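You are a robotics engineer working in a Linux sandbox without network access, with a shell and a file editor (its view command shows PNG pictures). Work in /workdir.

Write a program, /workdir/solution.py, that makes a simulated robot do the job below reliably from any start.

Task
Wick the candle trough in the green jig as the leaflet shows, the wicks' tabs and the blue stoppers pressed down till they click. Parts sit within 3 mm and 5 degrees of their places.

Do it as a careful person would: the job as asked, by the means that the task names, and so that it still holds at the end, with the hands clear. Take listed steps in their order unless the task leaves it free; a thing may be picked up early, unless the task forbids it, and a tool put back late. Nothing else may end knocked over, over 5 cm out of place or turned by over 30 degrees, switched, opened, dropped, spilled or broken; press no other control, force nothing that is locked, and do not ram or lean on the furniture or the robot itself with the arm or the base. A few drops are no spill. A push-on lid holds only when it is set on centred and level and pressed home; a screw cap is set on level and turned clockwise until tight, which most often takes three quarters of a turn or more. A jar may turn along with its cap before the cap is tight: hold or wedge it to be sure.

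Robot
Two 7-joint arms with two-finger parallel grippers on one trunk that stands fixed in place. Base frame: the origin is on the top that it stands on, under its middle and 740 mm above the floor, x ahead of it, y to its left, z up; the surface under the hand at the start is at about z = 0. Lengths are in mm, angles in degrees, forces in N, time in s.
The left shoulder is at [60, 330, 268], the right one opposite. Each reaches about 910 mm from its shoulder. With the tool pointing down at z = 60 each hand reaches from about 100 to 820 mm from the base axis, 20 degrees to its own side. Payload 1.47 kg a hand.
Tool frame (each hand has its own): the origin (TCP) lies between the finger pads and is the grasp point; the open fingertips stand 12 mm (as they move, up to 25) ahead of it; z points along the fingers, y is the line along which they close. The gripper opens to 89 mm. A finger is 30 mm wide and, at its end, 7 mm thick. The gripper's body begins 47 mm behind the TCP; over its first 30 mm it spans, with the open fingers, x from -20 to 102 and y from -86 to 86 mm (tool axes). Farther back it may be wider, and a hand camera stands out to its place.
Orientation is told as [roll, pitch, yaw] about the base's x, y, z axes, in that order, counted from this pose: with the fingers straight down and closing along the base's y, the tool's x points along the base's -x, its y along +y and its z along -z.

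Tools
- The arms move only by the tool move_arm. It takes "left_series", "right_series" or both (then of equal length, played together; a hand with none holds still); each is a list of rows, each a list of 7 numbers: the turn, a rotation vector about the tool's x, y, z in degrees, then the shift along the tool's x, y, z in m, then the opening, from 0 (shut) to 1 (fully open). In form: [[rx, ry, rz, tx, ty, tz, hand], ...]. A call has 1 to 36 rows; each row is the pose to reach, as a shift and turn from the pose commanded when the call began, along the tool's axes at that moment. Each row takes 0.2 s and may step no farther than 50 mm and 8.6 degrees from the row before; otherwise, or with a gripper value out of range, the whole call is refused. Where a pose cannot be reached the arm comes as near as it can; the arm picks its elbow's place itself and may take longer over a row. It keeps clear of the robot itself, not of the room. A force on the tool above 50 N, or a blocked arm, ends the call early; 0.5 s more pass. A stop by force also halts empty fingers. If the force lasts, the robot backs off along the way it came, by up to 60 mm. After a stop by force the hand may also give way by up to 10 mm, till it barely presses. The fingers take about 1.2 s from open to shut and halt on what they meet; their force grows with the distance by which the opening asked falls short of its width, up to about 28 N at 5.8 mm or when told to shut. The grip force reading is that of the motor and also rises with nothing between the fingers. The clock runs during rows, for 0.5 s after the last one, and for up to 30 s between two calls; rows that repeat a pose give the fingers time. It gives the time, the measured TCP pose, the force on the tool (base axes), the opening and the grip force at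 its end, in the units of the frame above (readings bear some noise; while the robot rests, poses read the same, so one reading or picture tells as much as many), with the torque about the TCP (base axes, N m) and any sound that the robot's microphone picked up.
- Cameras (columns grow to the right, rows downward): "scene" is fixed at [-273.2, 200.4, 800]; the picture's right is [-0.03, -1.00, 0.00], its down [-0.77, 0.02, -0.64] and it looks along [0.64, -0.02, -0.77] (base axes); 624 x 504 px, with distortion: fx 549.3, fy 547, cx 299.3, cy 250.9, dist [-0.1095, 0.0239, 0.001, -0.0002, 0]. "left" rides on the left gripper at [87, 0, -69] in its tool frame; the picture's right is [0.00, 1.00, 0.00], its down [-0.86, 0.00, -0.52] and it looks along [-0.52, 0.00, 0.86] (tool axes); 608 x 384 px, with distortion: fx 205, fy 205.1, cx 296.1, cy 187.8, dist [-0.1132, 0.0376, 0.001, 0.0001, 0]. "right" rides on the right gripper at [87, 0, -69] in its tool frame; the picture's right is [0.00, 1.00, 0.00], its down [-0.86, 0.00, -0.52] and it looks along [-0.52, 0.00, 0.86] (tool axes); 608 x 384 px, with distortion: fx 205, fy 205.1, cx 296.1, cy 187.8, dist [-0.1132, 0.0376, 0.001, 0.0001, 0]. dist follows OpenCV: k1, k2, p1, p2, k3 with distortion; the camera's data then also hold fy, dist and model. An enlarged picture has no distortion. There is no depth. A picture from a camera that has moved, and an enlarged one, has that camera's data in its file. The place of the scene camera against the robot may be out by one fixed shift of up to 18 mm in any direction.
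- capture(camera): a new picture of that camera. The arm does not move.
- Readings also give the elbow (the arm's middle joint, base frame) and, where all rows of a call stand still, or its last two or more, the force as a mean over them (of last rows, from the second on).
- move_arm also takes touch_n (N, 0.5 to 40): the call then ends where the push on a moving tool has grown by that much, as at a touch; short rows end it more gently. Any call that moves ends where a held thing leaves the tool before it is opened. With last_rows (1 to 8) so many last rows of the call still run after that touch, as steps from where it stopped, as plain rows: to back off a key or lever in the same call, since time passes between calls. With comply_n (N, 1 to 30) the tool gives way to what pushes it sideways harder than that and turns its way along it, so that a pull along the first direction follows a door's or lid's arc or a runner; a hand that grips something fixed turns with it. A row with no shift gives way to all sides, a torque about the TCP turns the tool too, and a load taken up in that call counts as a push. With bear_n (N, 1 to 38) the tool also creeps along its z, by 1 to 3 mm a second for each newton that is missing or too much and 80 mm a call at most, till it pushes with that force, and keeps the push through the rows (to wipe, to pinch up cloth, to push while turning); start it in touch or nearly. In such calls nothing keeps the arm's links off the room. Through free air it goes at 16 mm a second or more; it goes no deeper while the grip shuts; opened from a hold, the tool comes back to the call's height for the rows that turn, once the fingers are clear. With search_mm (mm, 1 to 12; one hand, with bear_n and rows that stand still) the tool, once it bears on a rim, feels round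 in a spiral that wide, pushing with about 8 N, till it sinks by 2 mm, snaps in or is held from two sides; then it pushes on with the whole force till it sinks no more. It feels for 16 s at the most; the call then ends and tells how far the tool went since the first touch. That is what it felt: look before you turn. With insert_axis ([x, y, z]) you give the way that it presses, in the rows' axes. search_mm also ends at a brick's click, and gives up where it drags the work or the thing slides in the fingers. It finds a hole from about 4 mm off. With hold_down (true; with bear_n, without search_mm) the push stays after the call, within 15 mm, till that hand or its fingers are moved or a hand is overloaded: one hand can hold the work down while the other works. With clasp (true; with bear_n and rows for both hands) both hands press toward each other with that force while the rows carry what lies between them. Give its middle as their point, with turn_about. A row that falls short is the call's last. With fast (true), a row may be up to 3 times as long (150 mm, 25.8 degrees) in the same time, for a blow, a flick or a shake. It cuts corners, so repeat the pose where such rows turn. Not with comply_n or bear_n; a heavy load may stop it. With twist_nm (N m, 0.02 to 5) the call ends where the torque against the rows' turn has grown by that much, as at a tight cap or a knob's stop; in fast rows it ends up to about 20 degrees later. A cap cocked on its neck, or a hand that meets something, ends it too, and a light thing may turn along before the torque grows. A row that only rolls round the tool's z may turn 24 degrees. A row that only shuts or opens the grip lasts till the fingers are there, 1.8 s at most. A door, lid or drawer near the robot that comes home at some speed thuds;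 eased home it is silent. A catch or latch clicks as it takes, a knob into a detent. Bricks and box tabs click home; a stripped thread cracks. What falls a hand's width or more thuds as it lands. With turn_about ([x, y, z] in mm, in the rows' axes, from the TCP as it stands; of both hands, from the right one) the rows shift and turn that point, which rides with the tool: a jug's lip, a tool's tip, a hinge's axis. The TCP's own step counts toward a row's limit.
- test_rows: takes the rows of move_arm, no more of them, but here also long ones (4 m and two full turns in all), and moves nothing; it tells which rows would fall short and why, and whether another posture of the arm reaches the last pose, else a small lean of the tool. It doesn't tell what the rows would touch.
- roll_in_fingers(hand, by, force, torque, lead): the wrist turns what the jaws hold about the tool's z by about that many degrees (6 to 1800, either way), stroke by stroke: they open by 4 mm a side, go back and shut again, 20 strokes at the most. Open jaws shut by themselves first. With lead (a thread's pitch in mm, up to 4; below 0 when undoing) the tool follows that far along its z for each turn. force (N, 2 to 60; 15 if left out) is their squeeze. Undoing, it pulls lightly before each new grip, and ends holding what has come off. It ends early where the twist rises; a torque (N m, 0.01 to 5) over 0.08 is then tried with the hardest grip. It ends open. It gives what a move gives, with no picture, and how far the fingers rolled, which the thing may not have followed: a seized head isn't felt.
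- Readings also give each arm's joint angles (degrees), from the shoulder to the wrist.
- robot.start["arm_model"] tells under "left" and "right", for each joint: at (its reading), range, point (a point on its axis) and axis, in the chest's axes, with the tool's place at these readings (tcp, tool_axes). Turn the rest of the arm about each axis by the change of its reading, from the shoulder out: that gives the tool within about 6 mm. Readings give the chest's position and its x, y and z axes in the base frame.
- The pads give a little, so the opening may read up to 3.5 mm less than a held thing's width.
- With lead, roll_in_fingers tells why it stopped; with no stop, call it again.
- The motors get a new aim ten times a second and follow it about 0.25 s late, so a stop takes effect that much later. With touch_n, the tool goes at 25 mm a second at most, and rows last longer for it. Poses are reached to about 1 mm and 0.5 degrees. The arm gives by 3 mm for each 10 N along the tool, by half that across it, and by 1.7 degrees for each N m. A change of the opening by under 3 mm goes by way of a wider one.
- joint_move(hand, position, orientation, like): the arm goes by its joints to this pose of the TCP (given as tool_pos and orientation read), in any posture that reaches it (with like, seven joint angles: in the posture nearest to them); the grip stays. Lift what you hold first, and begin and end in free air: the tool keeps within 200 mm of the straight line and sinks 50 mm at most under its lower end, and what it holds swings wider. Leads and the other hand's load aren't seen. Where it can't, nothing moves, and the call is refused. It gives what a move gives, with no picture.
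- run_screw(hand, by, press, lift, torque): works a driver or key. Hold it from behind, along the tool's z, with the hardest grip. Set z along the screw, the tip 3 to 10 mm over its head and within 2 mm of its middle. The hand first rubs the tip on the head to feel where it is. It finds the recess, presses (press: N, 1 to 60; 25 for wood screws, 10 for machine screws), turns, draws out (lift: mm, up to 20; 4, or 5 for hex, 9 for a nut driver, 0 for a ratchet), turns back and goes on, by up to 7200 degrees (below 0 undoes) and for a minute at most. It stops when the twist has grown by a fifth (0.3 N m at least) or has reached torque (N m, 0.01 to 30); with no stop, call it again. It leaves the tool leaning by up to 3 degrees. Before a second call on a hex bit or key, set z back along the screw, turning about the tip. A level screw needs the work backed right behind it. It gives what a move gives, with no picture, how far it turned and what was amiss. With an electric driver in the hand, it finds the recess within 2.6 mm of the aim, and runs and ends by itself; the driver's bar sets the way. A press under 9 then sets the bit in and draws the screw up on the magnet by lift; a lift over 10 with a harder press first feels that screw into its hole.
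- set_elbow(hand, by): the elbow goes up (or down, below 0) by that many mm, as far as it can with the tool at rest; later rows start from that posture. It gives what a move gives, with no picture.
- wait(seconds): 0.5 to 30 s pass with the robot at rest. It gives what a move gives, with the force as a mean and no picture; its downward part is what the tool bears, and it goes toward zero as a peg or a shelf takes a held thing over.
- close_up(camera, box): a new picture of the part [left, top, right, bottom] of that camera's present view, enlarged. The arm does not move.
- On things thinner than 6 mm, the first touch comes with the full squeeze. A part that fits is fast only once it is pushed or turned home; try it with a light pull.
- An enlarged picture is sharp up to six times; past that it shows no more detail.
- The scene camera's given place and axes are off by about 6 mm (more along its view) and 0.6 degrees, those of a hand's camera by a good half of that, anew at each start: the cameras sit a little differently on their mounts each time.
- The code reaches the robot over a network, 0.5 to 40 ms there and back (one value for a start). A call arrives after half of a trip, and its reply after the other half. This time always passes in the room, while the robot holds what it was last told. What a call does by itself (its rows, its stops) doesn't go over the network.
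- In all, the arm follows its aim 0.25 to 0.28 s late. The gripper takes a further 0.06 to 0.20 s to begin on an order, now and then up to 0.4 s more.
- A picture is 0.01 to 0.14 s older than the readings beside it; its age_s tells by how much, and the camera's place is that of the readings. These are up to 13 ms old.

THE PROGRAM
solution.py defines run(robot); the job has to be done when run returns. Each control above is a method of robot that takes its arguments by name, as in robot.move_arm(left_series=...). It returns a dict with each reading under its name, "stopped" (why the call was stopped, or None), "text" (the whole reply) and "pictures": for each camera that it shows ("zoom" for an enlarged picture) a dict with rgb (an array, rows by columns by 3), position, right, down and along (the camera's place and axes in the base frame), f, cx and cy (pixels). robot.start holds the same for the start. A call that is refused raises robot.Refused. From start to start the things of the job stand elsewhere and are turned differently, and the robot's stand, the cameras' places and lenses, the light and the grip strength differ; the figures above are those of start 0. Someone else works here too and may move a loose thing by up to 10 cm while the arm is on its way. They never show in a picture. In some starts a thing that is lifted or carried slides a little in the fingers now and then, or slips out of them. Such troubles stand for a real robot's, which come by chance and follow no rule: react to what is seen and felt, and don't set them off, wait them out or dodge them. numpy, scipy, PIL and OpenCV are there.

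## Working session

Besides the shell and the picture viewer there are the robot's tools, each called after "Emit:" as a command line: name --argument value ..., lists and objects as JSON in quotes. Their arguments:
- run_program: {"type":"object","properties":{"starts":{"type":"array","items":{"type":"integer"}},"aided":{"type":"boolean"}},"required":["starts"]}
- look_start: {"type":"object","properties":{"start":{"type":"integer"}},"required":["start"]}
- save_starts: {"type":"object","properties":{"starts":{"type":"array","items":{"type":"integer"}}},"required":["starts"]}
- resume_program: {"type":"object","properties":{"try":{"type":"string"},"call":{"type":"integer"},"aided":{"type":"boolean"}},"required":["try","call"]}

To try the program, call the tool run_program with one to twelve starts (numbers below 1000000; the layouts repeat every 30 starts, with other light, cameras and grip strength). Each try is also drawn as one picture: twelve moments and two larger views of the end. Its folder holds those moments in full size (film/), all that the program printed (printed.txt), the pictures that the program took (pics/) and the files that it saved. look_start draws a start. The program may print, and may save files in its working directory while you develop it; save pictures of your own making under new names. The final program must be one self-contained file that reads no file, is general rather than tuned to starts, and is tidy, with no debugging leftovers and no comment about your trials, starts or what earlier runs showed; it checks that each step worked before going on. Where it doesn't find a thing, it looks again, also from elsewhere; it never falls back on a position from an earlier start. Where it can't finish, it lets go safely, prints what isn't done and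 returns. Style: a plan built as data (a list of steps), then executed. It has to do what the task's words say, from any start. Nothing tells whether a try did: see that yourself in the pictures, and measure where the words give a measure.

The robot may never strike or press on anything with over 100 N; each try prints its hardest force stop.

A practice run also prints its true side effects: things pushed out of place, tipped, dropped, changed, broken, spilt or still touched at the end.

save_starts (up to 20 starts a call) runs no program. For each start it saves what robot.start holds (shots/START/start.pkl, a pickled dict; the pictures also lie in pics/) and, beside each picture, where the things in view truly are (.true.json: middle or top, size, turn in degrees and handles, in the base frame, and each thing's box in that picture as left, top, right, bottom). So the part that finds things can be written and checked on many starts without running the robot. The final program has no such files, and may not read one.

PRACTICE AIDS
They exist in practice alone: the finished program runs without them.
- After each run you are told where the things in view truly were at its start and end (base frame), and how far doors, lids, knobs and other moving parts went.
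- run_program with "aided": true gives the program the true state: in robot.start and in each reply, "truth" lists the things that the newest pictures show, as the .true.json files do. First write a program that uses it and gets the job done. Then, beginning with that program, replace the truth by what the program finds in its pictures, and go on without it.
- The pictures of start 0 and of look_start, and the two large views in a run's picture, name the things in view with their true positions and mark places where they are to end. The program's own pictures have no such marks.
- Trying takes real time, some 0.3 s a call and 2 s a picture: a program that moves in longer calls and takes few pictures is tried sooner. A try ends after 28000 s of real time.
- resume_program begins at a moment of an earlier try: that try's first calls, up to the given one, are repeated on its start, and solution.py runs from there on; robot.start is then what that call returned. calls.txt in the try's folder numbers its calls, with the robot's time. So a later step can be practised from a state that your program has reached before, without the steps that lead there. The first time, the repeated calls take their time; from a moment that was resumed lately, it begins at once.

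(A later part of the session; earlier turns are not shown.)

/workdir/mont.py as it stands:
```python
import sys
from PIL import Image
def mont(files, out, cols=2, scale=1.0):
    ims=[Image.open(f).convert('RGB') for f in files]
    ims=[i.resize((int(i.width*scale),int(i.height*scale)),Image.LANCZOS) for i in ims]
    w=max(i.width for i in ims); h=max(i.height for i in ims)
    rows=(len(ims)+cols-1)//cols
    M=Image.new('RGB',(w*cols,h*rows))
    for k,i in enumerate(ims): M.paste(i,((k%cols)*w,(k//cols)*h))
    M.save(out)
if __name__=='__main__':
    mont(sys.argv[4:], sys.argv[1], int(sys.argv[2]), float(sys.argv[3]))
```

Emit:
run_program --starts '[1,13,17,9,12,16,18,19,15,3,4,6]' --aided true

```text
start 1: the program ran to its end; ended at 741 s after 501 calls; force stops 0; side effects: none; picture: runs/030_start1/film.png
truly, at the start (base frame, mm): candle trough middle [169.0, 25.0, 23.0], turned -29.0 degrees; centring bar middle [-12.0, -117.0, 16.0], turned -49.0 degrees; trough wick middle [542.0, -268.0, 51.0], turned -65.0 degrees; wick stopper middle [232.0, -387.0, 18.0], turned -7.0 degrees; trough wick middle [561.0, -309.0, 51.0], turned -65.0 degrees; wick stopper middle [276.0, -394.0, 18.0], turned -7.0 degrees; trough wick middle [580.0, -350.0, 51.0], turned -65.0 degrees; wick stopper middle [321.0, -401.0, 18.0], turned -7.0 degrees; leaflet middle [548.0, 20.0, 133.0], turned -48.0 degrees; wick holder middle [561.0, -309.0, 7.0], turned -65.0 degrees; stopper holder middle [276.0, -394.0, 7.0], turned -9.0 degrees
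truly, at the end (base frame, mm): candle trough middle [292.0, -167.0, 35.0], turned -45.0 degrees; centring bar middle [292.0, -167.0, 62.0], turned -45.0 degrees; trough wick middle [253.0, -128.0, 62.0], turned -15.0 degrees; wick stopper middle [253.0, -129.0, 70.0], turned 24.0 degrees; trough wick middle [292.0, -167.0, 62.0], turned -45.0 degrees; wick stopper middle [292.0, -167.0, 70.0], turned 23.0 degrees; trough wick middle [330.0, -206.0, 62.0], turned 17.0 degrees; wick stopper middle [331.0, -206.0, 70.0], turned 4.0 degrees; stopper holder middle [276.0, -394.0, 7.0], turned -9.0 degrees; leaflet middle [548.0, 20.0, 133.0], turned -48.0 degrees; bar rest middle [-22.0, -126.0, 6.0], turned -49.0 degrees; wick holder middle [560.0, -309.0, 7.0], turned -64.0 degrees
DROPPED wick; trying again
DROPPED stopper; trying again
the stopper is not where it was; trying again
Not seen in place: trough
real time 859

start 13: the program ran to its end; ended at 858 s after 601 calls; force stops 0; side effects: none; picture: runs/030_start13/film.png
truly, at the start (base frame, mm): candle trough middle [111.0, 80.0, 23.0], turned -61.0 degrees; centring bar middle [10.0, -139.0, 16.0], turned -41.0 degrees; trough wick middle [518.0, -329.0, 51.0], turned -53.0 degrees; wick stopper middle [415.0, -383.0, 18.0], turned -53.0 degrees; trough wick middle [544.0, -365.0, 51.0], turned -53.0 degrees; wick stopper middle [440.0, -420.0, 18.0], turned -53.0 degrees; trough wick middle [571.0, -401.0, 51.0], turned -53.0 degrees; wick stopper middle [466.0, -457.0, 18.0], turned -53.0 degrees; leaflet middle [489.0, -36.0, 133.0], turned -32.0 degrees; stopper holder middle [440.0, -420.0, 7.0], turned -55.0 degrees; wick holder middle [544.0, -365.0, 7.0], turned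 -53.0 degrees
truly, at the end (base frame, mm): candle trough middle [292.0, -168.0, 35.0], turned 135.0 degrees; centring bar middle [292.0, -168.0, 62.0], turned -45.0 degrees; trough wick middle [253.0, -129.0, 62.0], turned 20.0 degrees; wick stopper middle [253.0, -129.0, 70.0], turned 21.0 degrees; trough wick middle [292.0, -168.0, 62.0], turned -15.0 degrees; wick stopper middle [292.0, -168.0, 70.0], turned -17.0 degrees; trough wick middle [331.0, -207.0, 62.0], turned -15.0 degrees; wick stopper middle [331.0, -207.0, 70.0], turned -92.0 degrees; leaflet middle [489.0, -36.0, 133.0], turned -32.0 degrees; stopper holder middle [440.0, -420.0, 7.0], turned -55.0 degrees; bar rest middle [2.0, -149.0, 6.0], turned -41.0 degrees; wick holder middle [545.0, -365.0, 7.0], turned -53.0 degrees
the wick left the fingers; trying again
DROPPED wick; trying again
the wick left the fingers; trying again
DROPPED stopper; trying again
The trough is wicked.
real time 944

start 17: the program ran to its end; ended at 1199 s after 788 calls; force stops 0; side effects: none; picture: runs/030_start17/film.png
truly, at the start (base frame, mm): candle trough middle [339.0, 321.0, 23.0], turned -79.0 degrees; centring bar middle [185.0, 419.0, 16.0], turned -93.0 degrees; trough wick middle [214.0, -141.0, 51.0], turned -55.0 degrees; wick stopper middle [37.0, -110.0, 18.0], turned -72.0 degrees; trough wick middle [240.0, -178.0, 51.0], turned -55.0 degrees; wick stopper middle [49.0, -153.0, 18.0], turned -72.0 degrees; trough wick middle [266.0, -214.0, 51.0], turned -55.0 degrees; wick stopper middle [62.0, -197.0, 18.0], turned -72.0 degrees; leaflet middle [516.0, 49.0, 133.0], turned -86.0 degrees; wick holder middle [240.0, -178.0, 7.0], turned -55.0 degrees
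truly, at the end (base frame, mm): candle trough middle [188.0, 75.0, 35.0], turned -90.0 degrees; centring bar middle [185.0, 419.0, 16.0], turned -93.0 degrees; trough wick middle [188.0, 20.0, 62.0], turned -90.0 degrees; wick stopper middle [37.0, -110.0, 18.0], turned -72.0 degrees; trough wick middle [280.0, -45.0, 45.0], turned -43.0 degrees; wick stopper middle [49.0, -153.0, 18.0], turned -72.0 degrees; trough wick middle [282.0, -38.0, 5.0], turned -176.0 degrees; wick stopper middle [62.0, -197.0, 18.0], turned -72.0 degrees; wick holder middle [247.0, -172.0, 7.0], turned -85.0 degrees; leaflet middle [516.0, 49.0, 133.0], turned -86.0 degrees; stopper holder middle [49.0, -153.0, 7.0], turned -74.0 degrees
the trough is not where it was; trying again
DROPPED wick; trying again
the fingers met something on the way to the wick; trying again
the fingers met something on the way to the wick; trying again
the wick is not where it was; trying again
the fingers met something on the way to the wick; trying again
the fingers met something on the way to the wick; trying again
the fingers met something on the way to the wick; trying again
the fingers met something on the way to the wick; trying again
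the fingers met something on the way to the wick; trying again
the fingers met something on the way to the wick; trying again
the fingers met something on the way to the wick; trying again
the fingers met something on the way to the wick; trying again
the fingers met something on the way to the wick; trying again
the fingers met something on the way to the wick; trying again
the fingers met something on the way to the wick; trying again
the fingers did not close on the wick; trying again
the fingers met something on the way to the wick; trying again
the fingers met something on the way to the wick; trying again
Stopped, as the wick could not be put in. Not done: wick, wick, bar, stopper, stopper, stopper
real time 1295

start 9: the program ran to its end; ended at 447 s after 292 calls; force stops 0; side effects: none; picture: runs/030_start9/film.png
truly, at the start (base frame, mm): candle trough middle [518.0, 281.0, 23.0], turned -128.0 degrees; centring bar middle [365.0, 459.0, 16.0], turned -152.0 degrees; trough wick middle [246.0, 41.0, 51.0], turned -161.0 degrees; wick stopper middle [169.0, 163.0, 18.0], turned -144.0 degrees; trough wick middle [203.0, 26.0, 51.0], turned -161.0 degrees; wick stopper middle [132.0, 138.0, 18.0], turned -144.0 degrees; trough wick middle [161.0, 11.0, 51.0], turned -161.0 degrees; wick stopper middle [94.0, 113.0, 18.0], turned -144.0 degrees; leaflet middle [524.0, -28.0, 133.0], turned -140.0 degrees; bar rest middle [359.0, 470.0, 6.0], turned -152.0 degrees; wick holder middle [203.0, 26.0, 7.0], turned -161.0 degrees
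truly, at the end (base frame, mm): candle trough middle [328.0, 202.0, 35.0], turned -135.0 degrees; centring bar middle [365.0, 459.0, 16.0], turned -152.0 degrees; trough wick middle [328.0, 202.0, 62.0], turned -135.0 degrees; wick stopper middle [169.0, 163.0, 18.0], turned -144.0 degrees; trough wick middle [367.0, 241.0, 62.0], turned -105.0 degrees; wick stopper middle [132.0, 138.0, 18.0], turned -144.0 degrees; trough wick middle [300.0, 340.0, 45.0], turned 156.0 degrees; wick stopper middle [94.0, 113.0, 18.0], turned -144.0 degrees; stopper holder middle [132.0, 138.0, 7.0], turned -146.0 degrees; wick holder middle [203.0, 26.0, 7.0], turned -161.0 degrees; leaflet middle [524.0, -28.0, 133.0], turned -140.0 degrees; bar rest middle [359.0, 470.0, 6.0], turned -152.0 degrees
DROPPED wick; trying again
no hand can take the wick and seat it; trying again
no hand can take the wick and seat it; trying again
no hand can take the wick and seat it; trying again
no hand can take the wick and seat it; trying again
no hand can take the wick and seat it; trying again
no hand can take the wick and seat it; trying again
no hand can take the wick and seat it; trying again
no hand can take the wick and seat it; trying again
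no hand can take the wick and seat it; trying again
no hand can take the wick and seat it; trying again
no hand can take the wick and seat it; trying again
no hand can take the wick and seat it; trying again
no hand can take the wick and seat it; trying again
no hand can take the wick and seat it; trying again
Stopped, as the wick could not be put in. Not done: wick, bar, stopper, stopper, stopper
real time 552

start 12: the program ran to its end; ended at 635 s after 449 calls; force stops 0; side effects: none; picture: runs/030_start12/film.png
truly, at the start (base frame, mm): candle trough middle [539.0, 353.0, 23.0], turned -132.0 degrees; centring bar middle [456.0, 510.0, 16.0], turned -143.0 degrees; trough wick middle [255.0, -95.0, 51.0], turned -164.0 degrees; wick stopper middle [68.0, 162.0, 18.0], turned -164.0 degrees; trough wick middle [212.0, -107.0, 51.0], turned -164.0 degrees; wick stopper middle [25.0, 151.0, 18.0], turned -164.0 degrees; trough wick middle [168.0, -120.0, 51.0], turned -164.0 degrees; wick stopper middle [-19.0, 140.0, 18.0], turned -164.0 degrees; leaflet middle [564.0, 102.0, 133.0], turned -128.0 degrees; wick holder middle [212.0, -107.0, 7.0], turned -164.0 degrees; bar rest middle [449.0, 520.0, 6.0], turned -143.0 degrees
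truly, at the end (base frame, mm): candle trough middle [327.0, 203.0, 35.0], turned -135.0 degrees; centring bar middle [328.0, 203.0, 62.0], turned -135.0 degrees; trough wick middle [288.0, 164.0, 62.0], turned -36.0 degrees; wick stopper middle [328.0, 203.0, 70.0], turned 139.0 degrees; trough wick middle [327.0, 203.0, 62.0], turned -105.0 degrees; wick stopper middle [-16.0, 176.0, 7.0], turned -119.0 degrees; trough wick middle [367.0, 242.0, 62.0], turned -105.0 degrees; wick stopper middle [366.0, 242.0, 70.0], turned -107.0 degrees; leaflet middle [564.0, 102.0, 133.0], turned -128.0 degrees; stopper holder middle [25.0, 152.0, 7.0], turned -166.0 degrees; wick holder middle [211.0, -107.0, 7.0], turned -164.0 degrees; bar rest middle [449.0, 520.0, 6.0], turned -143.0 degrees
the wick is not where it was; trying again
DROPPED wick; trying again
DROPPED stopper; trying again
no hand can take the stopper and seat it; trying again
no hand can take the stopper and seat it; trying again
no hand can take the stopper and seat it; trying again
no hand can take the stopper and seat it; trying again
no hand can take the stopper and seat it; trying again
no hand can take the stopper and seat it; trying again
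no hand can take the stopper and seat it; trying again
no hand can take the stopper and seat it; trying again
no hand can take the stopper and seat it; trying again
no hand can take the stopper and seat it; trying again
no hand can take the stopper and seat it; trying again
no hand can take the stopper and seat it; trying again
no hand can take the stopper and seat it; trying again
no hand can take the stopper and seat it; trying again
Stopped, as the stopper could not be put in. Not done: stopper
real time 725

start 16: the program ran to its end; ended at 1217 s after 699 calls; force stops 0; side effects: none; picture: runs/030_start16/film.png
truly, at the start (base frame, mm): candle trough middle [460.0, 275.0, 23.0], turned -140.0 degrees; centring bar middle [389.0, 429.0, 16.0], turned -140.0 degrees; trough wick middle [136.0, -97.0, 51.0], turned -143.0 degrees; wick stopper middle [-5.0, 112.0, 18.0], turned -136.0 degrees; trough wick middle [100.0, -124.0, 51.0], turned -143.0 degrees; wick stopper middle [-38.0, 82.0, 18.0], turned -136.0 degrees; trough wick middle [64.0, -151.0, 51.0], turned -143.0 degrees; wick stopper middle [-72.0, 52.0, 18.0], turned -136.0 degrees; leaflet middle [469.0, -37.0, 133.0], turned -146.0 degrees; bar rest middle [381.0, 439.0, 6.0], turned -140.0 degrees; wick holder middle [100.0, -124.0, 7.0], turned -143.0 degrees
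truly, at the end (base frame, mm): candle trough middle [257.0, 132.0, 35.0], turned -135.0 degrees; centring bar middle [256.0, 132.0, 62.0], turned -135.0 degrees; trough wick middle [257.0, 132.0, 62.0], turned -135.0 degrees; wick stopper middle [218.0, 93.0, 70.0], turned 141.0 degrees; trough wick middle [295.0, 171.0, 62.0], turned -165.0 degrees; wick stopper middle [256.0, 132.0, 70.0], turned 3.0 degrees; trough wick middle [218.0, 93.0, 62.0], turned 26.0 degrees; wick stopper middle [295.0, 171.0, 70.0], turned -38.0 degrees; leaflet middle [469.0, -37.0, 133.0], turned -146.0 degrees; wick holder middle [100.0, -124.0, 7.0], turned -144.0 degrees; stopper holder middle [-39.0, 82.0, 7.0], turned -138.0 degrees; bar rest middle [381.0, 439.0, 6.0], turned -140.0 degrees
the wick left the fingers; trying again
DROPPED wick; trying again
no free way for the arm; trying again
DROPPED stopper; trying again
The trough is wicked.
real time 1658

start 18: the program ran to its end; ended at 890 s after 600 calls; force stops 0; side effects: none; picture: runs/030_start18/film.png
truly, at the start (base frame, mm): candle trough middle [256.0, 507.0, 23.0], turned -77.0 degrees; trough wick middle [214.0, -97.0, 51.0], turned -84.0 degrees; wick stopper middle [114.0, 38.0, 18.0], turned -88.0 degrees; trough wick middle [219.0, -141.0, 51.0], turned -84.0 degrees; wick stopper middle [114.0, -7.0, 18.0], turned -88.0 degrees; trough wick middle [223.0, -186.0, 51.0], turned -84.0 degrees; wick stopper middle [113.0, -52.0, 18.0], turned -88.0 degrees; leaflet middle [466.0, 100.0, 133.0], turned -73.0 degrees; wick holder middle [219.0, -141.0, 7.0], turned -84.0 degrees; stopper holder middle [114.0, -7.0, 7.0], turned -91.0 degrees
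truly, at the end (base frame, mm): candle trough middle [188.0, 175.0, 35.0], turned 90.0 degrees; centring bar middle [188.0, 175.0, 62.0], turned 90.0 degrees; trough wick middle [188.0, 175.0, 62.0], turned -33.0 degrees; wick stopper middle [188.0, 120.0, 70.0], turned -89.0 degrees; trough wick middle [188.0, 120.0, 62.0], turned 74.0 degrees; wick stopper middle [188.0, 175.0, 70.0], turned 4.0 degrees; trough wick middle [188.0, 230.0, 62.0], turned 179.0 degrees; wick stopper middle [188.0, 230.0, 70.0], turned -159.0 degrees; stopper holder middle [114.0, -7.0, 7.0], turned -91.0 degrees; leaflet middle [466.0, 100.0, 133.0], turned -73.0 degrees; wick holder middle [218.0, -141.0, 7.0], turned -84.0 degrees; bar rest middle [71.0, 503.0, 6.0], turned -63.0 degrees
DROPPED wick; trying again
the wick left the fingers; trying again
the wick is not where it was; trying again
the wick left the fingers; trying again
DROPPED stopper; trying again
The trough is wicked.
real time 1006

start 19: the program ran to its end; ended at 715 s after 490 calls; force stops 0; side effects: none; picture: runs/030_start19/film.png
truly, at the start (base frame, mm): candle trough middle [552.0, 368.0, 23.0], turned -121.0 degrees; centring bar middle [447.0, 527.0, 16.0], turned -117.0 degrees; trough wick middle [249.0, 24.0, 51.0], turned -147.0 degrees; wick stopper middle [105.0, 145.0, 18.0], turned -115.0 degrees; trough wick middle [211.0, -1.0, 51.0], turned -147.0 degrees; wick stopper middle [84.0, 105.0, 18.0], turned -115.0 degrees; trough wick middle [173.0, -26.0, 51.0], turned -147.0 degrees; wick stopper middle [63.0, 65.0, 18.0], turned -115.0 degrees; leaflet middle [532.0, 36.0, 133.0], turned -121.0 degrees; bar rest middle [435.0, 533.0, 6.0], turned -117.0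 degrees; wick holder middle [211.0, -1.0, 7.0], turned -147.0 degrees
truly, at the end (base frame, mm): candle trough middle [327.0, 203.0, 35.0], turned -135.0 degrees; centring bar middle [327.0, 203.0, 62.0], turned -135.0 degrees; trough wick middle [288.0, 164.0, 62.0], turned -135.0 degrees; wick stopper middle [327.0, 203.0, 70.0], turned -128.0 degrees; trough wick middle [327.0, 203.0, 62.0], turned -165.0 degrees; wick stopper middle [366.0, 242.0, 70.0], turned -149.0 degrees; trough wick middle [366.0, 242.0, 62.0], turned -78.0 degrees; wick stopper middle [66.0, 65.0, 21.0], turned -113.0 degrees; leaflet middle [532.0, 36.0, 133.0], turned -121.0 degrees; wick holder middle [211.0, -1.0, 7.0], turned -147.0 degrees; stopper holder middle [85.0, 105.0, 7.0], turned -118.0 degrees; bar rest middle [435.0, 533.0, 6.0], turned -117.0 degrees
DROPPED wick; trying again
DROPPED stopper; trying again
no hand can take the stopper and seat it; trying again
no hand can take the stopper and seat it; trying again
no hand can take the stopper and seat it; trying again
no hand can take the stopper and seat it; trying again
no hand can take the stopper and seat it; trying again
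no hand can take the stopper and seat it; trying again
no hand can take the stopper and seat it; trying again
no hand can take the stopper and seat it; trying again
no hand can take the stopper and seat it; trying again
no hand can take the stopper and seat it; trying again
no hand can take the stopper and seat it; trying again
no hand can take the stopper and seat it; trying again
no hand can take the stopper and seat it; trying again
no hand can take the stopper and seat it; trying again
Stopped, as the stopper could not be put in. Not done: stopper
real time 828

start 15: the program ran to its end; ended at 680 s after 482 calls; force stops 0; side effects: none; picture: runs/030_start15/film.png
truly, at the start (base frame, mm): candle trough middle [539.0, 342.0, 23.0], turned -128.0 degrees; centring bar middle [464.0, 491.0, 16.0], turned -120.0 degrees; trough wick middle [341.0, 36.0, 51.0], turned -142.0 degrees; wick stopper middle [186.0, 199.0, 18.0], turned -143.0 degrees; trough wick middle [306.0, 9.0, 51.0], turned -142.0 degrees; wick stopper middle [148.0, 173.0, 18.0], turned -143.0 degrees; trough wick middle [270.0, -19.0, 51.0], turned -142.0 degrees; wick stopper middle [111.0, 148.0, 18.0], turned -143.0 degrees; leaflet middle [551.0, -20.0, 133.0], turned -129.0 degrees; wick holder middle [306.0, 9.0, 7.0], turned -142.0 degrees; bar rest middle [452.0, 498.0, 6.0], turned -120.0 degrees; stopper holder middle [148.0, 173.0, 7.0], turned -145.0 degrees
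truly, at the end (base frame, mm): candle trough middle [327.0, 203.0, 35.0], turned -135.0 degrees; centring bar middle [327.0, 203.0, 62.0], turned -135.0 degrees; trough wick middle [289.0, 164.0, 62.0], turned -135.0 degrees; wick stopper middle [327.0, 203.0, 70.0], turned -146.0 degrees; trough wick middle [327.0, 203.0, 62.0], turned -105.0 degrees; wick stopper middle [217.0, 170.0, 7.0], turned -63.0 degrees; trough wick middle [366.0, 242.0, 62.0], turned -143.0 degrees; wick stopper middle [366.0, 242.0, 70.0], turned -81.0 degrees; stopper holder middle [148.0, 173.0, 7.0], turned -146.0 degrees; wick holder middle [306.0, 9.0, 7.0], turned -142.0 degrees; leaflet middle [551.0, -20.0, 133.0], turned -129.0 degrees; bar rest middle [452.0, 498.0, 6.0], turned -120.0 degrees
DROPPED wick; trying again
DROPPED stopper; trying again
no hand can take the stopper and seat it; trying again
no hand can take the stopper and seat it; trying again
no hand can take the stopper and seat it; trying again
no hand can take the stopper and seat it; trying again
no hand can take the stopper and seat it; trying again
no hand can take the stopper and seat it; trying again
no hand can take the stopper and seat it; trying again
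no hand can take the stopper and seat it; trying again
no hand can take the stopper and seat it; trying again
no hand can take the stopper and seat it; trying again
no hand can take the stopper and seat it; trying again
no hand can take the stopper and seat it; trying again
no hand can take the stopper and seat it; trying again
no hand can take the stopper and seat it; trying again
Stopped, as the stopper could not be put in. Not done: stopper
real time 768

start 3: the program ran to its end; ended at 700 s after 498 calls; force stops 0; side effects: none; picture: runs/030_start3/film.png
truly, at the start (base frame, mm): candle trough middle [620.0, 303.0, 23.0], turned -112.0 degrees; centring bar middle [472.0, 490.0, 16.0], turned -144.0 degrees; trough wick middle [184.0, 15.0, 51.0], turned -136.0 degrees; wick stopper middle [163.0, 131.0, 18.0], turned -155.0 degrees; trough wick middle [152.0, -17.0, 51.0], turned -136.0 degrees; wick stopper middle [121.0, 113.0, 18.0], turned -155.0 degrees; trough wick middle [120.0, -48.0, 51.0], turned -136.0 degrees; wick stopper middle [80.0, 96.0, 18.0], turned -155.0 degrees; leaflet middle [459.0, -23.0, 133.0], turned -122.0 degrees; wick holder middle [152.0, -17.0, 7.0], turned -136.0 degrees; stopper holder middle [121.0, 113.0, 7.0], turned -157.0 degrees; bar rest middle [464.0, 500.0, 6.0], turned -144.0 degrees
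truly, at the end (base frame, mm): candle trough middle [328.0, 202.0, 35.0], turned -135.0 degrees; centring bar middle [328.0, 202.0, 62.0], turned -135.0 degrees; trough wick middle [289.0, 163.0, 62.0], turned -135.0 degrees; wick stopper middle [328.0, 202.0, 70.0], turned -178.0 degrees; trough wick middle [328.0, 202.0, 62.0], turned 59.0 degrees; wick stopper middle [366.0, 241.0, 70.0], turned -156.0 degrees; trough wick middle [367.0, 241.0, 62.0], turned -75.0 degrees; wick stopper middle [115.0, 79.0, 7.0], turned -50.0 degrees; leaflet middle [459.0, -23.0, 133.0], turned -122.0 degrees; stopper holder middle [121.0, 112.0, 7.0], turned -157.0 degrees; wick holder middle [151.0, -16.0, 7.0], turned -136.0 degrees; bar rest middle [464.0, 500.0, 6.0], turned -144.0 degrees
DROPPED wick; trying again
DROPPED stopper; trying again
no hand can take the stopper and seat it; trying again
no hand can take the stopper and seat it; trying again
no hand can take the stopper and seat it; trying again
no hand can take the stopper and seat it; trying again
no hand can take the stopper and seat it; trying again
no hand can take the stopper and seat it; trying again
no hand can take the stopper and seat it; trying again
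no hand can take the stopper and seat it; trying again
no hand can take the stopper and seat it; trying again
no hand can take the stopper and seat it; trying again
no hand can take the stopper and seat it; trying again
no hand can take the stopper and seat it; trying again
no hand can take the stopper and seat it; trying again
no hand can take the stopper and seat it; trying again
Stopped, as the stopper could not be put in. Not done: stopper
real time 833

start 4: the program ran to its end; ended at 899 s after 598 calls; force stops 0; side effects: none; picture: runs/030_start4/film.png
truly, at the start (base frame, mm): candle trough middle [556.0, 303.0, 23.0], turned -110.0 degrees; centring bar middle [336.0, 450.0, 16.0], turned -121.0 degrees; trough wick middle [246.0, 45.0, 51.0], turned -159.0 degrees; wick stopper middle [123.0, 202.0, 18.0], turned -104.0 degrees; trough wick middle [204.0, 29.0, 51.0], turned -159.0 degrees; wick stopper middle [111.0, 159.0, 18.0], turned -104.0 degrees; trough wick middle [162.0, 13.0, 51.0], turned -159.0 degrees; wick stopper middle [99.0, 116.0, 18.0], turned -104.0 degrees; leaflet middle [520.0, -28.0, 133.0], turned -143.0 degrees; bar rest middle [325.0, 457.0, 6.0], turned -121.0 degrees; wick holder middle [204.0, 29.0, 7.0], turned -159.0 degrees
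truly, at the end (base frame, mm): candle trough middle [328.0, 203.0, 35.0], turned -135.0 degrees; centring bar middle [327.0, 202.0, 62.0], turned -135.0 degrees; trough wick middle [289.0, 164.0, 62.0], turned -166.0 degrees; wick stopper middle [289.0, 164.0, 70.0], turned -87.0 degrees; trough wick middle [366.0, 242.0, 62.0], turned -57.0 degrees; wick stopper middle [327.0, 202.0, 70.0], turned -132.0 degrees; trough wick middle [328.0, 203.0, 62.0], turned -154.0 degrees; wick stopper middle [366.0, 241.0, 70.0], turned -111.0 degrees; wick holder middle [206.0, 25.0, 7.0], turned 180.0 degrees; stopper holder middle [111.0, 160.0, 7.0], turned -106.0 degrees; leaflet middle [520.0, -28.0, 133.0], turned -143.0 degrees; bar rest middle [325.0, 457.0, 6.0], turned -121.0 degrees
DROPPED wick; trying again
the wick is not where it was; trying again
the fingers did not close on the wick; trying again
DROPPED stopper; trying again
The trough is wicked.
real time 976

start 6: the program ran to its end; ended at 792 s after 538 calls; force stops 0; side effects: none; picture: runs/030_start6/film.png
truly, at the start (base frame, mm): candle trough middle [590.0, 341.0, 23.0], turned -115.0 degrees; centring bar middle [378.0, 487.0, 16.0], turned -103.0 degrees; trough wick middle [214.0, 41.0, 51.0], turned -114.0 degrees; wick stopper middle [151.0, 177.0, 18.0], turned -164.0 degrees; trough wick middle [195.0, -1.0, 51.0], turned -114.0 degrees; wick stopper middle [107.0, 166.0, 18.0], turned -164.0 degrees; trough wick middle [177.0, -42.0, 51.0], turned -114.0 degrees; wick stopper middle [64.0, 155.0, 18.0], turned -164.0 degrees; leaflet middle [488.0, -34.0, 133.0], turned -146.0 degrees; bar rest middle [365.0, 490.0, 6.0], turned -103.0 degrees; wick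 holder middle [195.0, -1.0, 7.0], turned -114.0 degrees
truly, at the end (base frame, mm): candle trough middle [328.0, 203.0, 35.0], turned -135.0 degrees; centring bar middle [378.0, 487.0, 16.0], turned -103.0 degrees; trough wick middle [414.0, 381.0, 5.0], turned -179.0 degrees; wick stopper middle [151.0, 177.0, 18.0], turned -164.0 degrees; trough wick middle [328.0, 203.0, 62.0], turned -75.0 degrees; wick stopper middle [107.0, 166.0, 18.0], turned -164.0 degrees; trough wick middle [367.0, 242.0, 62.0], turned -46.0 degrees; wick stopper middle [64.0, 155.0, 18.0], turned -164.0 degrees; bar rest middle [365.0, 490.0, 6.0], turned -103.0 degrees; stopper holder middle [107.0, 166.0, 7.0], turned -166.0 degrees; leaflet middle [488.0, -34.0, 133.0], turned -146.0 degrees
the wick left the fingers; trying again
DROPPED wick; trying again
the wick is not where it was; trying again
the wick is not where it was; trying again
the wick is not where it was; trying again
the wick is not where it was; trying again
a move of the left arm was refused: it found no way there; nothing moved; trying again
the wick is not where it was; trying again
the wick is not where it was; trying again
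a move of the left arm was refused: it found no way there; nothing moved; trying again
the wick is not where it was; trying again
Stopped, as the wick could not be put in. Not done: wick, bar, stopper, stopper, stopper
real time 922
```

```bash
cd /workdir && cat > dev/lg.sh <<'E'
#!/bin/bash
# lg.sh run  : short event log
grep '##' /workdir/runs/$1/log.txt | sed 's/np.float64//g; s/\.0)//g; s/[(),]//g; s/## //; s/ \+/ /g; s/; trying again//' | grep -vE "check (wick|stopper|bar)|^ ?[0-9]+ slid|STEP [a-z]+ loose" | cut -c1-150 | uniq -f1
E
chmod +x dev/lg.sh; for s in 17 9 12 19 15 3; do echo "=== $s"; dev/lg.sh 030_start$s | head -42; done
```

```text
=== 17
 106 the trough is not where it was
 125 look_round h057 [338.74 320.52 0. ] 110 4
 193 check trough [ 0.49 0.26 -0.04] q0.98
 216 DROPPED wick
 235 look_round h133 [ 267.28 -216.69 0. ] 110 4
 258 look_round h145 [ 245.18 -170.06 10. ] 65.0 4
 264 stray wick True fallen [ 244.47 -168.73 16.17] lean 90 truth [245.0 -169.0 15.0]
 271 STEP wick fallen 'left' -9 0 5 4 lean 90
 332 look_round h178 [300.01 -79.77 0. ] 110 4
 355 look_round h191 [280.55 -38.14 10. ] 65.0 4
 361 stray wick True fallen [280.73 -37.99 6.49] lean 95 truth [281.0 -38.0 5.0]
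 365 STEP wick fallen 'left' -10 -0 1 4 lean 90
 381 the fingers met something on the way to the wick
 402 look_round h215 [286.85 -83.1 0. ] 110 4
 420 look_round h227 [280.51 -37.76 10. ] 65.0 4
 424 stray wick True fallen [280.71 -37.94 5.78] lean 95 truth [281.0 -38.0 5.0]
 431 STEP wick fallen 'left' 10 0 1 4 lean 90
 448 the fingers met something on the way to the wick
 457 the wick is not where it was
 474 look_round h257 [ 239.35 -177.93 0. ] 110 4
 497 look_round h270 [268.01 -53.13 10. ] 65.0 4
 499 stray wick True fallen [280.71 -37.78 6.13] lean 95 truth [281.0 -38.0 5.0]
 504 STEP wick fallen 'left' -10 -0 1 6 lean 90
 518 the fingers met something on the way to the wick
 537 look_round h294 [286.8 -82.86 0. ] 110 4
 552 look_round h306 [280.52 -38.57 10. ] 65.0 4
 555 stray wick True fallen [280.77 -38.06 6.22] lean 95 truth [281.0 -38.0 5.0]
 560 STEP wick fallen 'left' 10 -0 1 6 lean 90
 576 the fingers met something on the way to the wick
 626 look_round h356 [286.91 -82.33 0. ] 110 4
 650 look_round h369 [280.59 -38.64 10. ] 65.0 4
 658 stray wick True fallen [280.75 -37.96 6.06] lean 95 truth [281.0 -38.0 5.0]
 669 STEP wick fallen 'left' -10 -0 1 4 lean 90
 685 the fingers met something on the way to the wick
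 706 look_round h393 [286.75 -82.69 0. ] 110 4
 725 look_round h405 [280.43 -35.92 10. ] 65.0 4
 734 stray wick True fallen [280.77 -38.07 6.3 ] lean 95 truth [281.0 -38.0 5.0]
 740 STEP wick fallen 'left' -10 -0 1 6 lean 90
 760 the fingers met something on the way to the wick
 779 look_round h430 [286.8 -82.61 0. ] 110 4
 798 look_round h442 [280.33 -36.83 10. ] 65.0 4
 803 stray wick True fallen [280.77 -38.02 6.09] lean 95 truth [281.0 -38.0 5.0]
=== 9
 172 check trough [-0.44 0.99 1.34] q0.96
 196 DROPPED wick
 216 look_round h108 [160.82 3.84 0. ] 110 4
 239 look_round h121 [150.69 57.68 10. ] 65.0 4
 245 stray wick True fallen [150.4 58.7 11.14] lean 101 truth [151.0 59.0 10.0]
 251 STEP wick fallen 'left' 10 -0 2 6 lean 90
 310 look_round h156 [360.17 59.92 0. ] 110 4
 333 look_round h169 [382.15 100.14 10. ] 65.0 4
 338 stray wick True fallen [381.56 99.32 6.32] lean 95 truth [382.0 99.0 5.0]
 341 STEP wick fallen 'left' -6 -0 -8 5 lean 0
 404 look_round h204 [300.66 340.05 0. ] 110 4
 424 look_round h217 [298.66 339.96 10. ] 65.0 4
 428 stray wick True fallen [331.73 270.31 11.61] lean 89 truth [300.0 340.0 45.0]
 431 no hand can take the wick and seat it
 551 Stopped as the wick could not be put in. Not done: wick bar stopper stopper stopper
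 552 real time 552
=== 12
 162 check trough [0.13 0.33 1.53] q0.93
 241 the wick is not where it was
 262 look_round h140 [ 211.27 -107.01 0. ] 110 4
 332 DROPPED wick
 352 look_round h200 [266.31 -82.73 0. ] 110 4
 372 look_round h213 [265.81 -82.76 10. ] 65.0 4
 376 stray wick True loose [265.54 -83.83 59.48] lean 0 truth [266.0 -84.0 59.0]
 544 DROPPED stopper
 563 look_round h352 [ 16.98 156.08 0. ] 110 4
 579 look_round h365 [-15.31 175.48 10. ] 26.0 4
 598 stray stopper True fallen [-16.69 175.71 8.09] lean 90 truth [-16.0 176.0 7.0]
 599 no hand can take the stopper and seat it
 724 Stopped as the stopper could not be put in. Not done: stopper
 725 real time 725
=== 19
 150 check trough [-0.42 0.66 1.2 ] q0.88
 174 DROPPED wick
 192 look_round h095 [175.77 -27.52 0. ] 110 4
 215 look_round h108 [164.36 26.16 10. ] 65.0 4
 219 stray wick True fallen [165.06 22.74 11.62] lean 102 truth [165.0 23.0 10.0]
 223 STEP wick fallen 'right' -8 -0 -6 7 lean 0
 315 look_round h168 [ 220.32 -160.49 0. ] 110 4
 336 look_round h180 [ 219.16 -159.68 10. ] 65.0 4
 339 stray wick True loose [ 219.41 -161.4 45.52] lean 0 truth [220.0 -161.0 45.0]
 567 DROPPED stopper
 584 look_round h359 [63.03 63.86 0. ] 110 4
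 600 look_round h372 [66.61 65.36 10. ] 26.0 4
 638 stray stopper True fallen [66.3 65.28 21.98] lean 34 truth [66.0 65.0 21.0]
 644 no hand can take the stopper and seat it
 688 POP at call 394
 783 no hand can take the stopper and seat it
 827 Stopped as the stopper could not be put in. Not done: stopper
 828 real time 828
=== 15
 162 check trough [0.55 0.07 0.38] q0.94
 188 DROPPED wick
 207 look_round h106 [268.44 -16.24 0. ] 110 4
 229 look_round h119 [247.18 -61.87 10. ] 65.0 4
 233 stray wick True fallen [247.01 -62.02 11.48] lean 102 truth [247.0 -63.0 11.0]
 236 STEP wick fallen 'left' 8 0 -5 5 lean 0
 295 look_round h155 [420.17 120.22 -0. ] 110 4
 315 look_round h168 [418.88 119.72 10. ] 65.0 4
 319 stray wick True loose [419.5 119.5 44.85] lean 0 truth [420.0 120.0 45.0]
 553 POP at call 341
 622 DROPPED stopper
 642 look_round h408 [157.88 171.55 0. ] 110 4
 662 look_round h421 [217.78 170.54 10. ] 26.0 4
 688 stray stopper True fallen [216.79 170.4 8.31] lean 91 truth [217.0 170.0 7.0]
 689 no hand can take the stopper and seat it
 768 Stopped as the stopper could not be put in. Not done: stopper
 768 real time 768
=== 3
 151 check trough [-0.61 1.18 1.05] q0.93
 229 DROPPED wick
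 252 look_round h141 [152.99 -24.88 0. ] 110 4
 276 look_round h154 [130.34 25.88 10. ] 65.0 4
 280 stray wick True fallen [130.55 26.17 11.6 ] lean 102 truth [130.0 27.0 11.0]
 283 STEP wick fallen 'right' -8 -0 -5 8 lean 0
 383 look_round h216 [ 160.07 -139.52 0. ] 110 4
 406 look_round h229 [ 156.57 -144.52 10. ] 65.0 4
 410 stray wick True loose [ 157.14 -144.21 45.38] lean 0 truth [157.0 -144.0 45.0]
 613 DROPPED stopper
 636 look_round h381 [85.76 98.32 0. ] 110 4
 653 look_round h394 [113.85 78.65 10. ] 26.0 4
 697 stray stopper True fallen [115.19 79.89 8.54] lean 90 truth [115.0 80.0 7.0]
 697 no hand can take the stopper and seat it
 743 POP at call 425
 816 no hand can take the stopper and seat it
 833 Stopped as the stopper could not be put in. Not done: stopper
 833 real time 833
```

```bash
cd /workdir && for s in 6 4 16 18 1 13; do echo "=== $s"; dev/lg.sh 030_start$s | grep -v look_round | head -30; done; ls runs/030_start15 | grep ^s
```

```text
=== 6
 151 check trough [-0.87 0.68 0.19] q0.91
 262 the wick left the fingers
 314 stray wick True loose [212.94 40.13 57.07] lean 0 truth [213.0 40.0 51.0]
 337 DROPPED wick
 381 stray wick True fallen [213.45 90.45 15.4 ] lean 92 truth [214.0 91.0 15.0]
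 385 STEP wick fallen 'left' -10 0 3 5 lean 90
 467 stray wick True fallen [414.59 381.1 5.79] lean 95 truth [414.0 381.0 5.0]
 471 STEP wick fallen 'left' 8 -0 -6 5 lean 0
 488 the wick is not where it was
 532 stray wick True fallen [414.73 381.2 5.96] lean 95 truth [414.0 381.0 5.0]
 535 STEP wick fallen 'left' 8 -0 -6 7 lean 0
 553 the wick is not where it was
 600 stray wick True fallen [414.49 381.18 5.8 ] lean 95 truth [414.0 381.0 5.0]
 603 STEP wick fallen 'left' 8 -0 -6 5 lean 0
 622 the wick is not where it was
 668 stray wick True fallen [414.21 381.12 6.1 ] lean 95 truth [414.0 381.0 5.0]
 672 STEP wick fallen 'left' 8 -0 -6 7 lean 0
 692 the wick is not where it was
 742 stray wick True fallen [414.6 381.18 5.69] lean 95 truth [414.0 381.0 5.0]
 744 STEP wick fallen 'left' 8 -0 -6 9 lean 0
 752 a move of the left arm was refused: it found no way there; nothing moved
 759 STEP wick fallen 'left' 8 -0 -6 5 lean 0
 780 the wick is not where it was
 826 stray wick True fallen [414.37 381.12 6.24] lean 95 truth [414.0 381.0 5.0]
 830 STEP wick fallen 'left' 8 -0 -6 7 lean 0
 850 the wick is not where it was
 894 stray wick True fallen [414.36 381.07 6.04] lean 95 truth [414.0 381.0 5.0]
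 895 STEP wick fallen 'left' 8 -0 -6 9 lean 0
 903 a move of the left arm was refused: it found no way there; nothing moved
 906 STEP wick fallen 'left' 8 -0 -6 5 lean 0
=== 4
 148 check trough [0.35 0.68 0.74] q0.95
 171 DROPPED wick
 217 stray wick True fallen [209.77 25.08 16.65] lean 90 truth [210.0 25.0 15.0]
 228 STEP wick fallen 'left' 9 -0 5 4 lean 90
 318 stray wick True loose [380.63 95.07 45.5 ] lean 0 truth [381.0 95.0 45.0]
 370 the wick is not where it was
 418 stray wick True fallen [203.88 2.46 16.47] lean 90 truth [204.0 2.0 15.0]
 419 STEP wick fallen 'left' -9 -0 -5 10 lean 0
 442 the fingers did not close on the wick
 487 stray wick True fallen [201.26 -3.23 16.33] lean 91 truth [201.0 -3.0 15.0]
 488 STEP wick fallen 'right' -9 -0 -5 10 lean 0
 600 stray wick True loose [361.15 59.4 45.25] lean 0 truth [361.0 60.0 45.0]
 813 DROPPED stopper
 869 stray stopper True loose [104.25 164.23 24.26] lean 0 truth [104.0 164.0 23.0]
 975 check trough [-0.53 -0.07 -0.65] q0.71
 976 The trough is wicked.
 976 real time 976
=== 16
 157 check trough [0.93 0.99 0.86] q0.94
 180 the wick left the fingers
 232 stray wick True fallen [ 112.82 -152.87 15.43] lean 91 truth [113.0 -153.0 15.0]
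 234 STEP wick fallen 'left' -9 -0 -5 10 lean 0
 391 stray wick True loose [ -40.03 -161.19 44.8 ] lean 0 truth [-40.0 -161.0 45.0]
 414 DROPPED wick
 552 stray wick True loose [ -35.13 -154.33 44.93] lean 0 truth [-35.0 -154.0 45.0]
 827 no free way for the arm
1191 stray wick True loose [ -34.34 -153.88 45.38] lean 0 truth [-34.0 -154.0 45.0]
1391 POP at call 516
1422 DROPPED stopper
1490 stray stopper True fallen [ -8.09 102.33 21. ] lean 90 truth [-8.0 102.0 21.0]
1492 STEP stopper fallen 'right' -10 -0 3 1 lean 90
1586 stray stopper True fallen [ 97.63 160.76 7.99] lean 90 truth [98.0 161.0 7.0]
1586 STEP stopper fallen 'right' 9 -0 -5 1 lean 0
1633 POP at call 679
1656 check trough [-0.73 -0.04 -1.39] q0.99
1658 The trough is wicked.
1658 real time 1658
=== 18
 164 check trough [-0.48 -0.21 0.71] q1.00
 237 DROPPED wick
 291 stray wick True fallen [ 266.55 -134.25 10.89] lean 102 truth [267.0 -134.0 10.0]
 293 STEP wick fallen 'left' -8 -0 -5 7 lean 0
 319 the wick left the fingers
 370 stray wick True fallen [ 266.17 -133.7 11.32] lean 102 truth [267.0 -133.0 10.0]
 373 STEP wick fallen 'left' 8 -0 -5 5 lean 0
 392 the wick is not where it was
 418 the wick left the fingers
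 460 stray wick True loose [229.79 -31.68 45.16] lean 0 truth [230.0 -32.0 45.0]
 541 stray wick True fallen [ 265.98 -133.3 11.45] lean 102 truth [266.0 -133.0 10.0]
 544 STEP wick fallen 'left' -8 -0 -6 7 lean 0
 625 stray wick True loose [ 118.75 -160.52 45.57] lean 0 truth [119.0 -160.0 45.0]
 763 POP at call 434
 816 DROPPED stopper
 878 stray stopper True fallen [124.13 -12.91 21.71] lean 90 truth [124.0 -13.0 21.0]
 879 STEP stopper fallen 'left' -6 0 -8 2 lean 0
 926 POP at call 532
1004 check trough [-0.89 -0.58 -2.44] q0.96
1006 The trough is wicked.
1006 real time 1006
=== 1
 156 check trough [ 0.34 -1.06 0.43] q0.94
 178 DROPPED wick
 221 stray wick True loose [ 582.96 -339.63 58.64] lean 0 truth [583.0 -339.0 59.0]
 542 DROPPED stopper
 609 stray stopper True fallen [ 270.63 -399.2 27.38] lean 177 truth [271.0 -399.0 23.0]
 611 STEP stopper fallen 'right' 7 0 7 -2 lean 90
 638 the stopper is not where it was
 717 stray stopper True loose [ 270.59 -399.18 22.67] lean 0 truth [271.0 -399.0 23.0]
 824 POP at call 473
 837 POP at call 484
 857 check trough [ 0.94 -1.08 -5.03] q0.98
 859 Not seen in place: trough
 859 real time 859
=== 13
 178 check trough [ 0.84 -0.33 -1.58] q0.99
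 286 the wick left the fingers
 330 stray wick True fallen [ 469.5 -337.24 11.41] lean 102 truth [469.0 -337.0 11.0]
 333 STEP wick fallen 'right' 8 -0 -5 7 lean 0
 362 DROPPED wick
 402 stray wick True fallen [ 471.7 -338.39 11.42] lean 102 truth [471.0 -338.0 11.0]
 404 STEP wick fallen 'right' -8 0 -5 7 lean 0
 425 the wick left the fingers
 473 stray wick True fallen [ 473.29 -336.94 15.66] lean 91 truth [473.0 -337.0 15.0]
 476 STEP wick fallen 'right' 9 0 -5 8 lean 0
 553 stray wick True loose [ 300.61 -560.79 44.85] lean 0 truth [300.0 -561.0 45.0]
 695 DROPPED stopper
 756 stray stopper True fallen [ 459.02 -457.73 20.88] lean 88 truth [459.0 -458.0 21.0]
 756 STEP stopper fallen 'right' -7 0 -7 2 lean 0
 812 POP at call 490
 910 POP at call 571
 942 check trough [-1.78 1.39 -1.45] q0.94
 944 The trough is wicked.
 944 real time 944
s010.pkl
s077.pkl
s092.pkl
s142.pkl
s201.pkl
s234.pkl
s266.pkl
s305.pkl
s353.pkl
s393.pkl
s421.pkl
s423.pkl
s469.pkl
s471.pkl
s472.pkl
s473.pkl
s474.pkl
s475.pkl
s476.pkl
s477.pkl
s478.pkl
s479.pkl
s480.pkl
solution.py
```

```bash
cd /workdir && awk '$1>=264 && $1<=385' runs/030_start17/log.txt | grep -v joint | sed 's/ \+/ /g' | cut -c1-150
```

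```text
 264 fit017 wick q0.82 [ 0.03 0.32 -45.49] y-0.0 l0.3 d [ 0.03 0.32 -0.49] 
 264 ## stray wick True fallen [ 244.47 -168.73 16.17] lean 90 truth [245.0, -169.0, 15.0]
 271 ## STEP wick fallen ('left', np.float64(-9.0), np.float64(0.0), np.float64(5.0), np.float64(4.0)) lean 90
 277 146 move_ l t210 [243.8, -170.6, 151.1] [ 0 -12 -112] F [0.9, 1.3, -0.7] w 24.1 n1 
 284 fit018 wick q0.95 [ 0.27 -0.34 0. ] y-65.9 l90.3 d [ 0.27 -0.34 0. ] 
 286 152 move_ l t218 [248.4, -178.1, 79.3] [ 0 -30 114] F [-0.2, 1.1, -0.1] w 24.1 n7 
 289 fit019 wick q0.88 [ 0.23 -0.34 0. ] y-65.9 l90.3 d [ 0.23 -0.34 0. ] 
 291 155 move_ l t223 [248.9, -177.6, 43.2] [ 0 -30 114] F [0.5, -0.1, 0.1] w 24.1 n11 touch 5 
 295 fit020 wick q0.77 [ 0.4 -0.47 0. ] y-66.0 l90.3 d [ 0.4 -0.47 0. ] 
 297 158 move_ l t226 [249.0, -177.7, 43.3] [ 0 -30 114] F [0.9, 0.7, -0.2] w 2.5 n1 
 300 159 move_ l t228 [248.8, -178.5, 142.9] [ 0 -30 114] F [0.4, 0.5, -0.2] w 2.8 n8 
 310 162 move_ l t235 [282.2, -48.4, 44.5] [ 0 -30 120] F [-0.1, 0.5, -1.1] w 2.2 n9 touch 4 
 314 163 move_ l t238 [282.0, -48.2, 37.4] [ 0 -30 120] F [1.0, 0.1, 0.5] w 2.2 n25 touch 3 STOP stopped in row 11 (left hand): the force 
 314 164 move_ l t239 [282.0, -48.2, 37.3] [ 0 -30 120] F [0.6, -0.5, 1.1] w 16.1 n1 
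 316 165 move_ l t241 [282.0, -48.7, 155.2] [ 0 -30 120] F [-0.3, -0.6, 0.2] w 16.1 n9 
 332 ## look_round h178 [300.01 -79.77 0. ] 110 4
 355 ## look_round h191 [280.55 -38.14 10. ] 65.0 4
 359 fit021 wick q0.77 [ -0.52 0.31 -44.6 ] y-0.0 l0.8 d [-0.52 0.31 0.4 ] 
 361 fit022 wick q0.93 [ 0.79 -0.54 -45.84] y0.0 l0.9 d [ 0.79 -0.54 -0.84] 
 361 ## stray wick True fallen [280.73 -37.99 6.49] lean 95 truth [281.0, -38.0, 5.0]
 365 ## STEP wick fallen ('left', np.float64(-10.0), np.float64(-0.0), np.float64(1.0), np.float64(4.0)) lean 90
 369 192 move_ l t284 [282.0, -40.0, 151.4] [ 0 -12 -10] F [0.2, -0.5, -0.1] w 24.0 n1 
 374 fit023 wick q0.96 [ 0.13 -0.21 0. ] y-82.4 l95.1 d [ 0.13 -0.21 0. ] 
 376 197 move_ l t290 [282.1, -47.9, 63.3] [ 0 0 98] F [0.1, 0.3, 0.5] w 24.0 n7 
 379 fit024 wick q0.95 [ 0.01 -0.49 0. ] y-82.4 l95.1 d [ 0.01 -0.49 0. ] 
 381 200 move_ l t294 [282.5, -49.0, 42.3] [ 0 0 98] F [0.3, -0.8, 0.6] w 24.0 n11 touch 5 STOP stopped in row 8 (left hand): the force 
 381 ## the fingers met something on the way to the wick; trying again
 382 201 move_ l t296 [282.4, -48.9, 43.0] [ 0 0 98] F [-0.3, 0.4, 0.3] w 44.0 n1 
 384 202 move_ l t298 [282.6, -48.0, 170.4] [ 0 0 98] F [-0.4, -0.7, 0.6] w 44.0 n9 
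```

```bash
cd /workdir && grep -B1 'met something' runs/030_start17/log.txt | grep STOP | sed 's/ \+/ /g' | cut -c1-120; grep -E '^ *(200|163) ' runs/030_start17/calls.txt | cut -c1-300; python mont.py v/a.png 2 1 runs/030_start17/f023_0.jpg runs/030_start17/f024_0.jpg runs/030_start17/f022_0.jpg runs/030_start17/f022_2.jpg
```

```text
 381 200 move_ l t294 [282.5, -49.0, 42.3] [ 0 0 98] F [0.3, -0.8, 0.6] w 24.0 n11 touch 5 STOP stopped in row 8 (left h
 448 236 move_ l t350 [282.1, -48.0, 42.3] [ 0 0 -82] F [0.2, -0.3, 0.6] w 23.9 n11 touch 5 STOP stopped in row 8 (left 
 518 279 move_ l t415 [280.8, -34.0, 42.1] [ 0 0 98] F [0.2, -0.7, 0.1] w 24.4 n11 touch 5 STOP stopped in row 8 (left h
 576 315 move_ l t468 [280.7, -33.4, 42.0] [ 0 0 -82] F [0.6, -0.4, 0.9] w 24.1 n11 touch 5 STOP stopped in row 8 (left 
 685 378 move_ l t561 [282.5, -49.4, 41.7] [ 0 0 97] F [-0.5, -0.8, 0.1] w 23.8 n11 touch 5 STOP stopped in row 9 (left 
 760 415 move_ l t621 [280.8, -34.0, 42.2] [ 0 0 98] F [0.5, -0.2, 0.3] w 24.0 n11 touch 5 STOP stopped in row 8 (left h
 825 451 move_ l t677 [282.9, -48.4, 42.6] [ 0 0 -82] F [0.5, 0.3, -0.1] w 23.9 n11 touch 5 STOP stopped in row 8 (left 
 889 489 move_ l t738 [280.1, -32.9, 42.5] [ 0 0 -82] F [-0.2, -0.2, 0.7] w 24.2 n11 touch 5 STOP stopped in row 8 (left
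 938 526 move_ l t792 [282.9, -53.2, 43.6] [ 0 15 98] F [-0.3, 0.4, -0.3] w 24.0 n11 touch 5 STOP stopped in row 9 (left
 990 563 move_ l t850 [282.0, -43.8, 41.9] [ 0 -15 98] F [-0.8, 0.6, -0.2] w 23.8 n11 touch 5 STOP stopped in row 9 (lef
1041 599 move_ l t904 [283.3, -53.2, 43.5] [ 0 -15 -82] F [0.3, -0.4, 0.0] w 24.1 n11 touch 5 STOP stopped in row 8 (lef
1094 637 move_ l t966 [282.0, -43.2, 41.6] [ 0 15 -82] F [-0.4, 0.1, -1.1] w 23.9 n11 touch 5 STOP stopped in row 9 (lef
1141 674 move_ l t1023 [280.5, -38.4, 40.1] [ 0 15 98] F [0.0, 0.3, 1.0] w 23.8 n11 touch 5 STOP stopped in row 9 (left 
1246 750 move_ l t1140 [279.5, -28.4, 45.2] [ 0 -15 103] F [0.3, -0.2, 1.1] w 24.0 n11 touch 5 STOP stopped in row 8 (le
1292 786 move_ l t1195 [285.2, -53.0, 43.5] [ 0 -15 -77] F [-0.3, 0.4, 1.3] w 24.1 n11 touch 5 STOP stopped in row 9 (le
163 238.0 s move_arm
200 294.4 s move_arm
```

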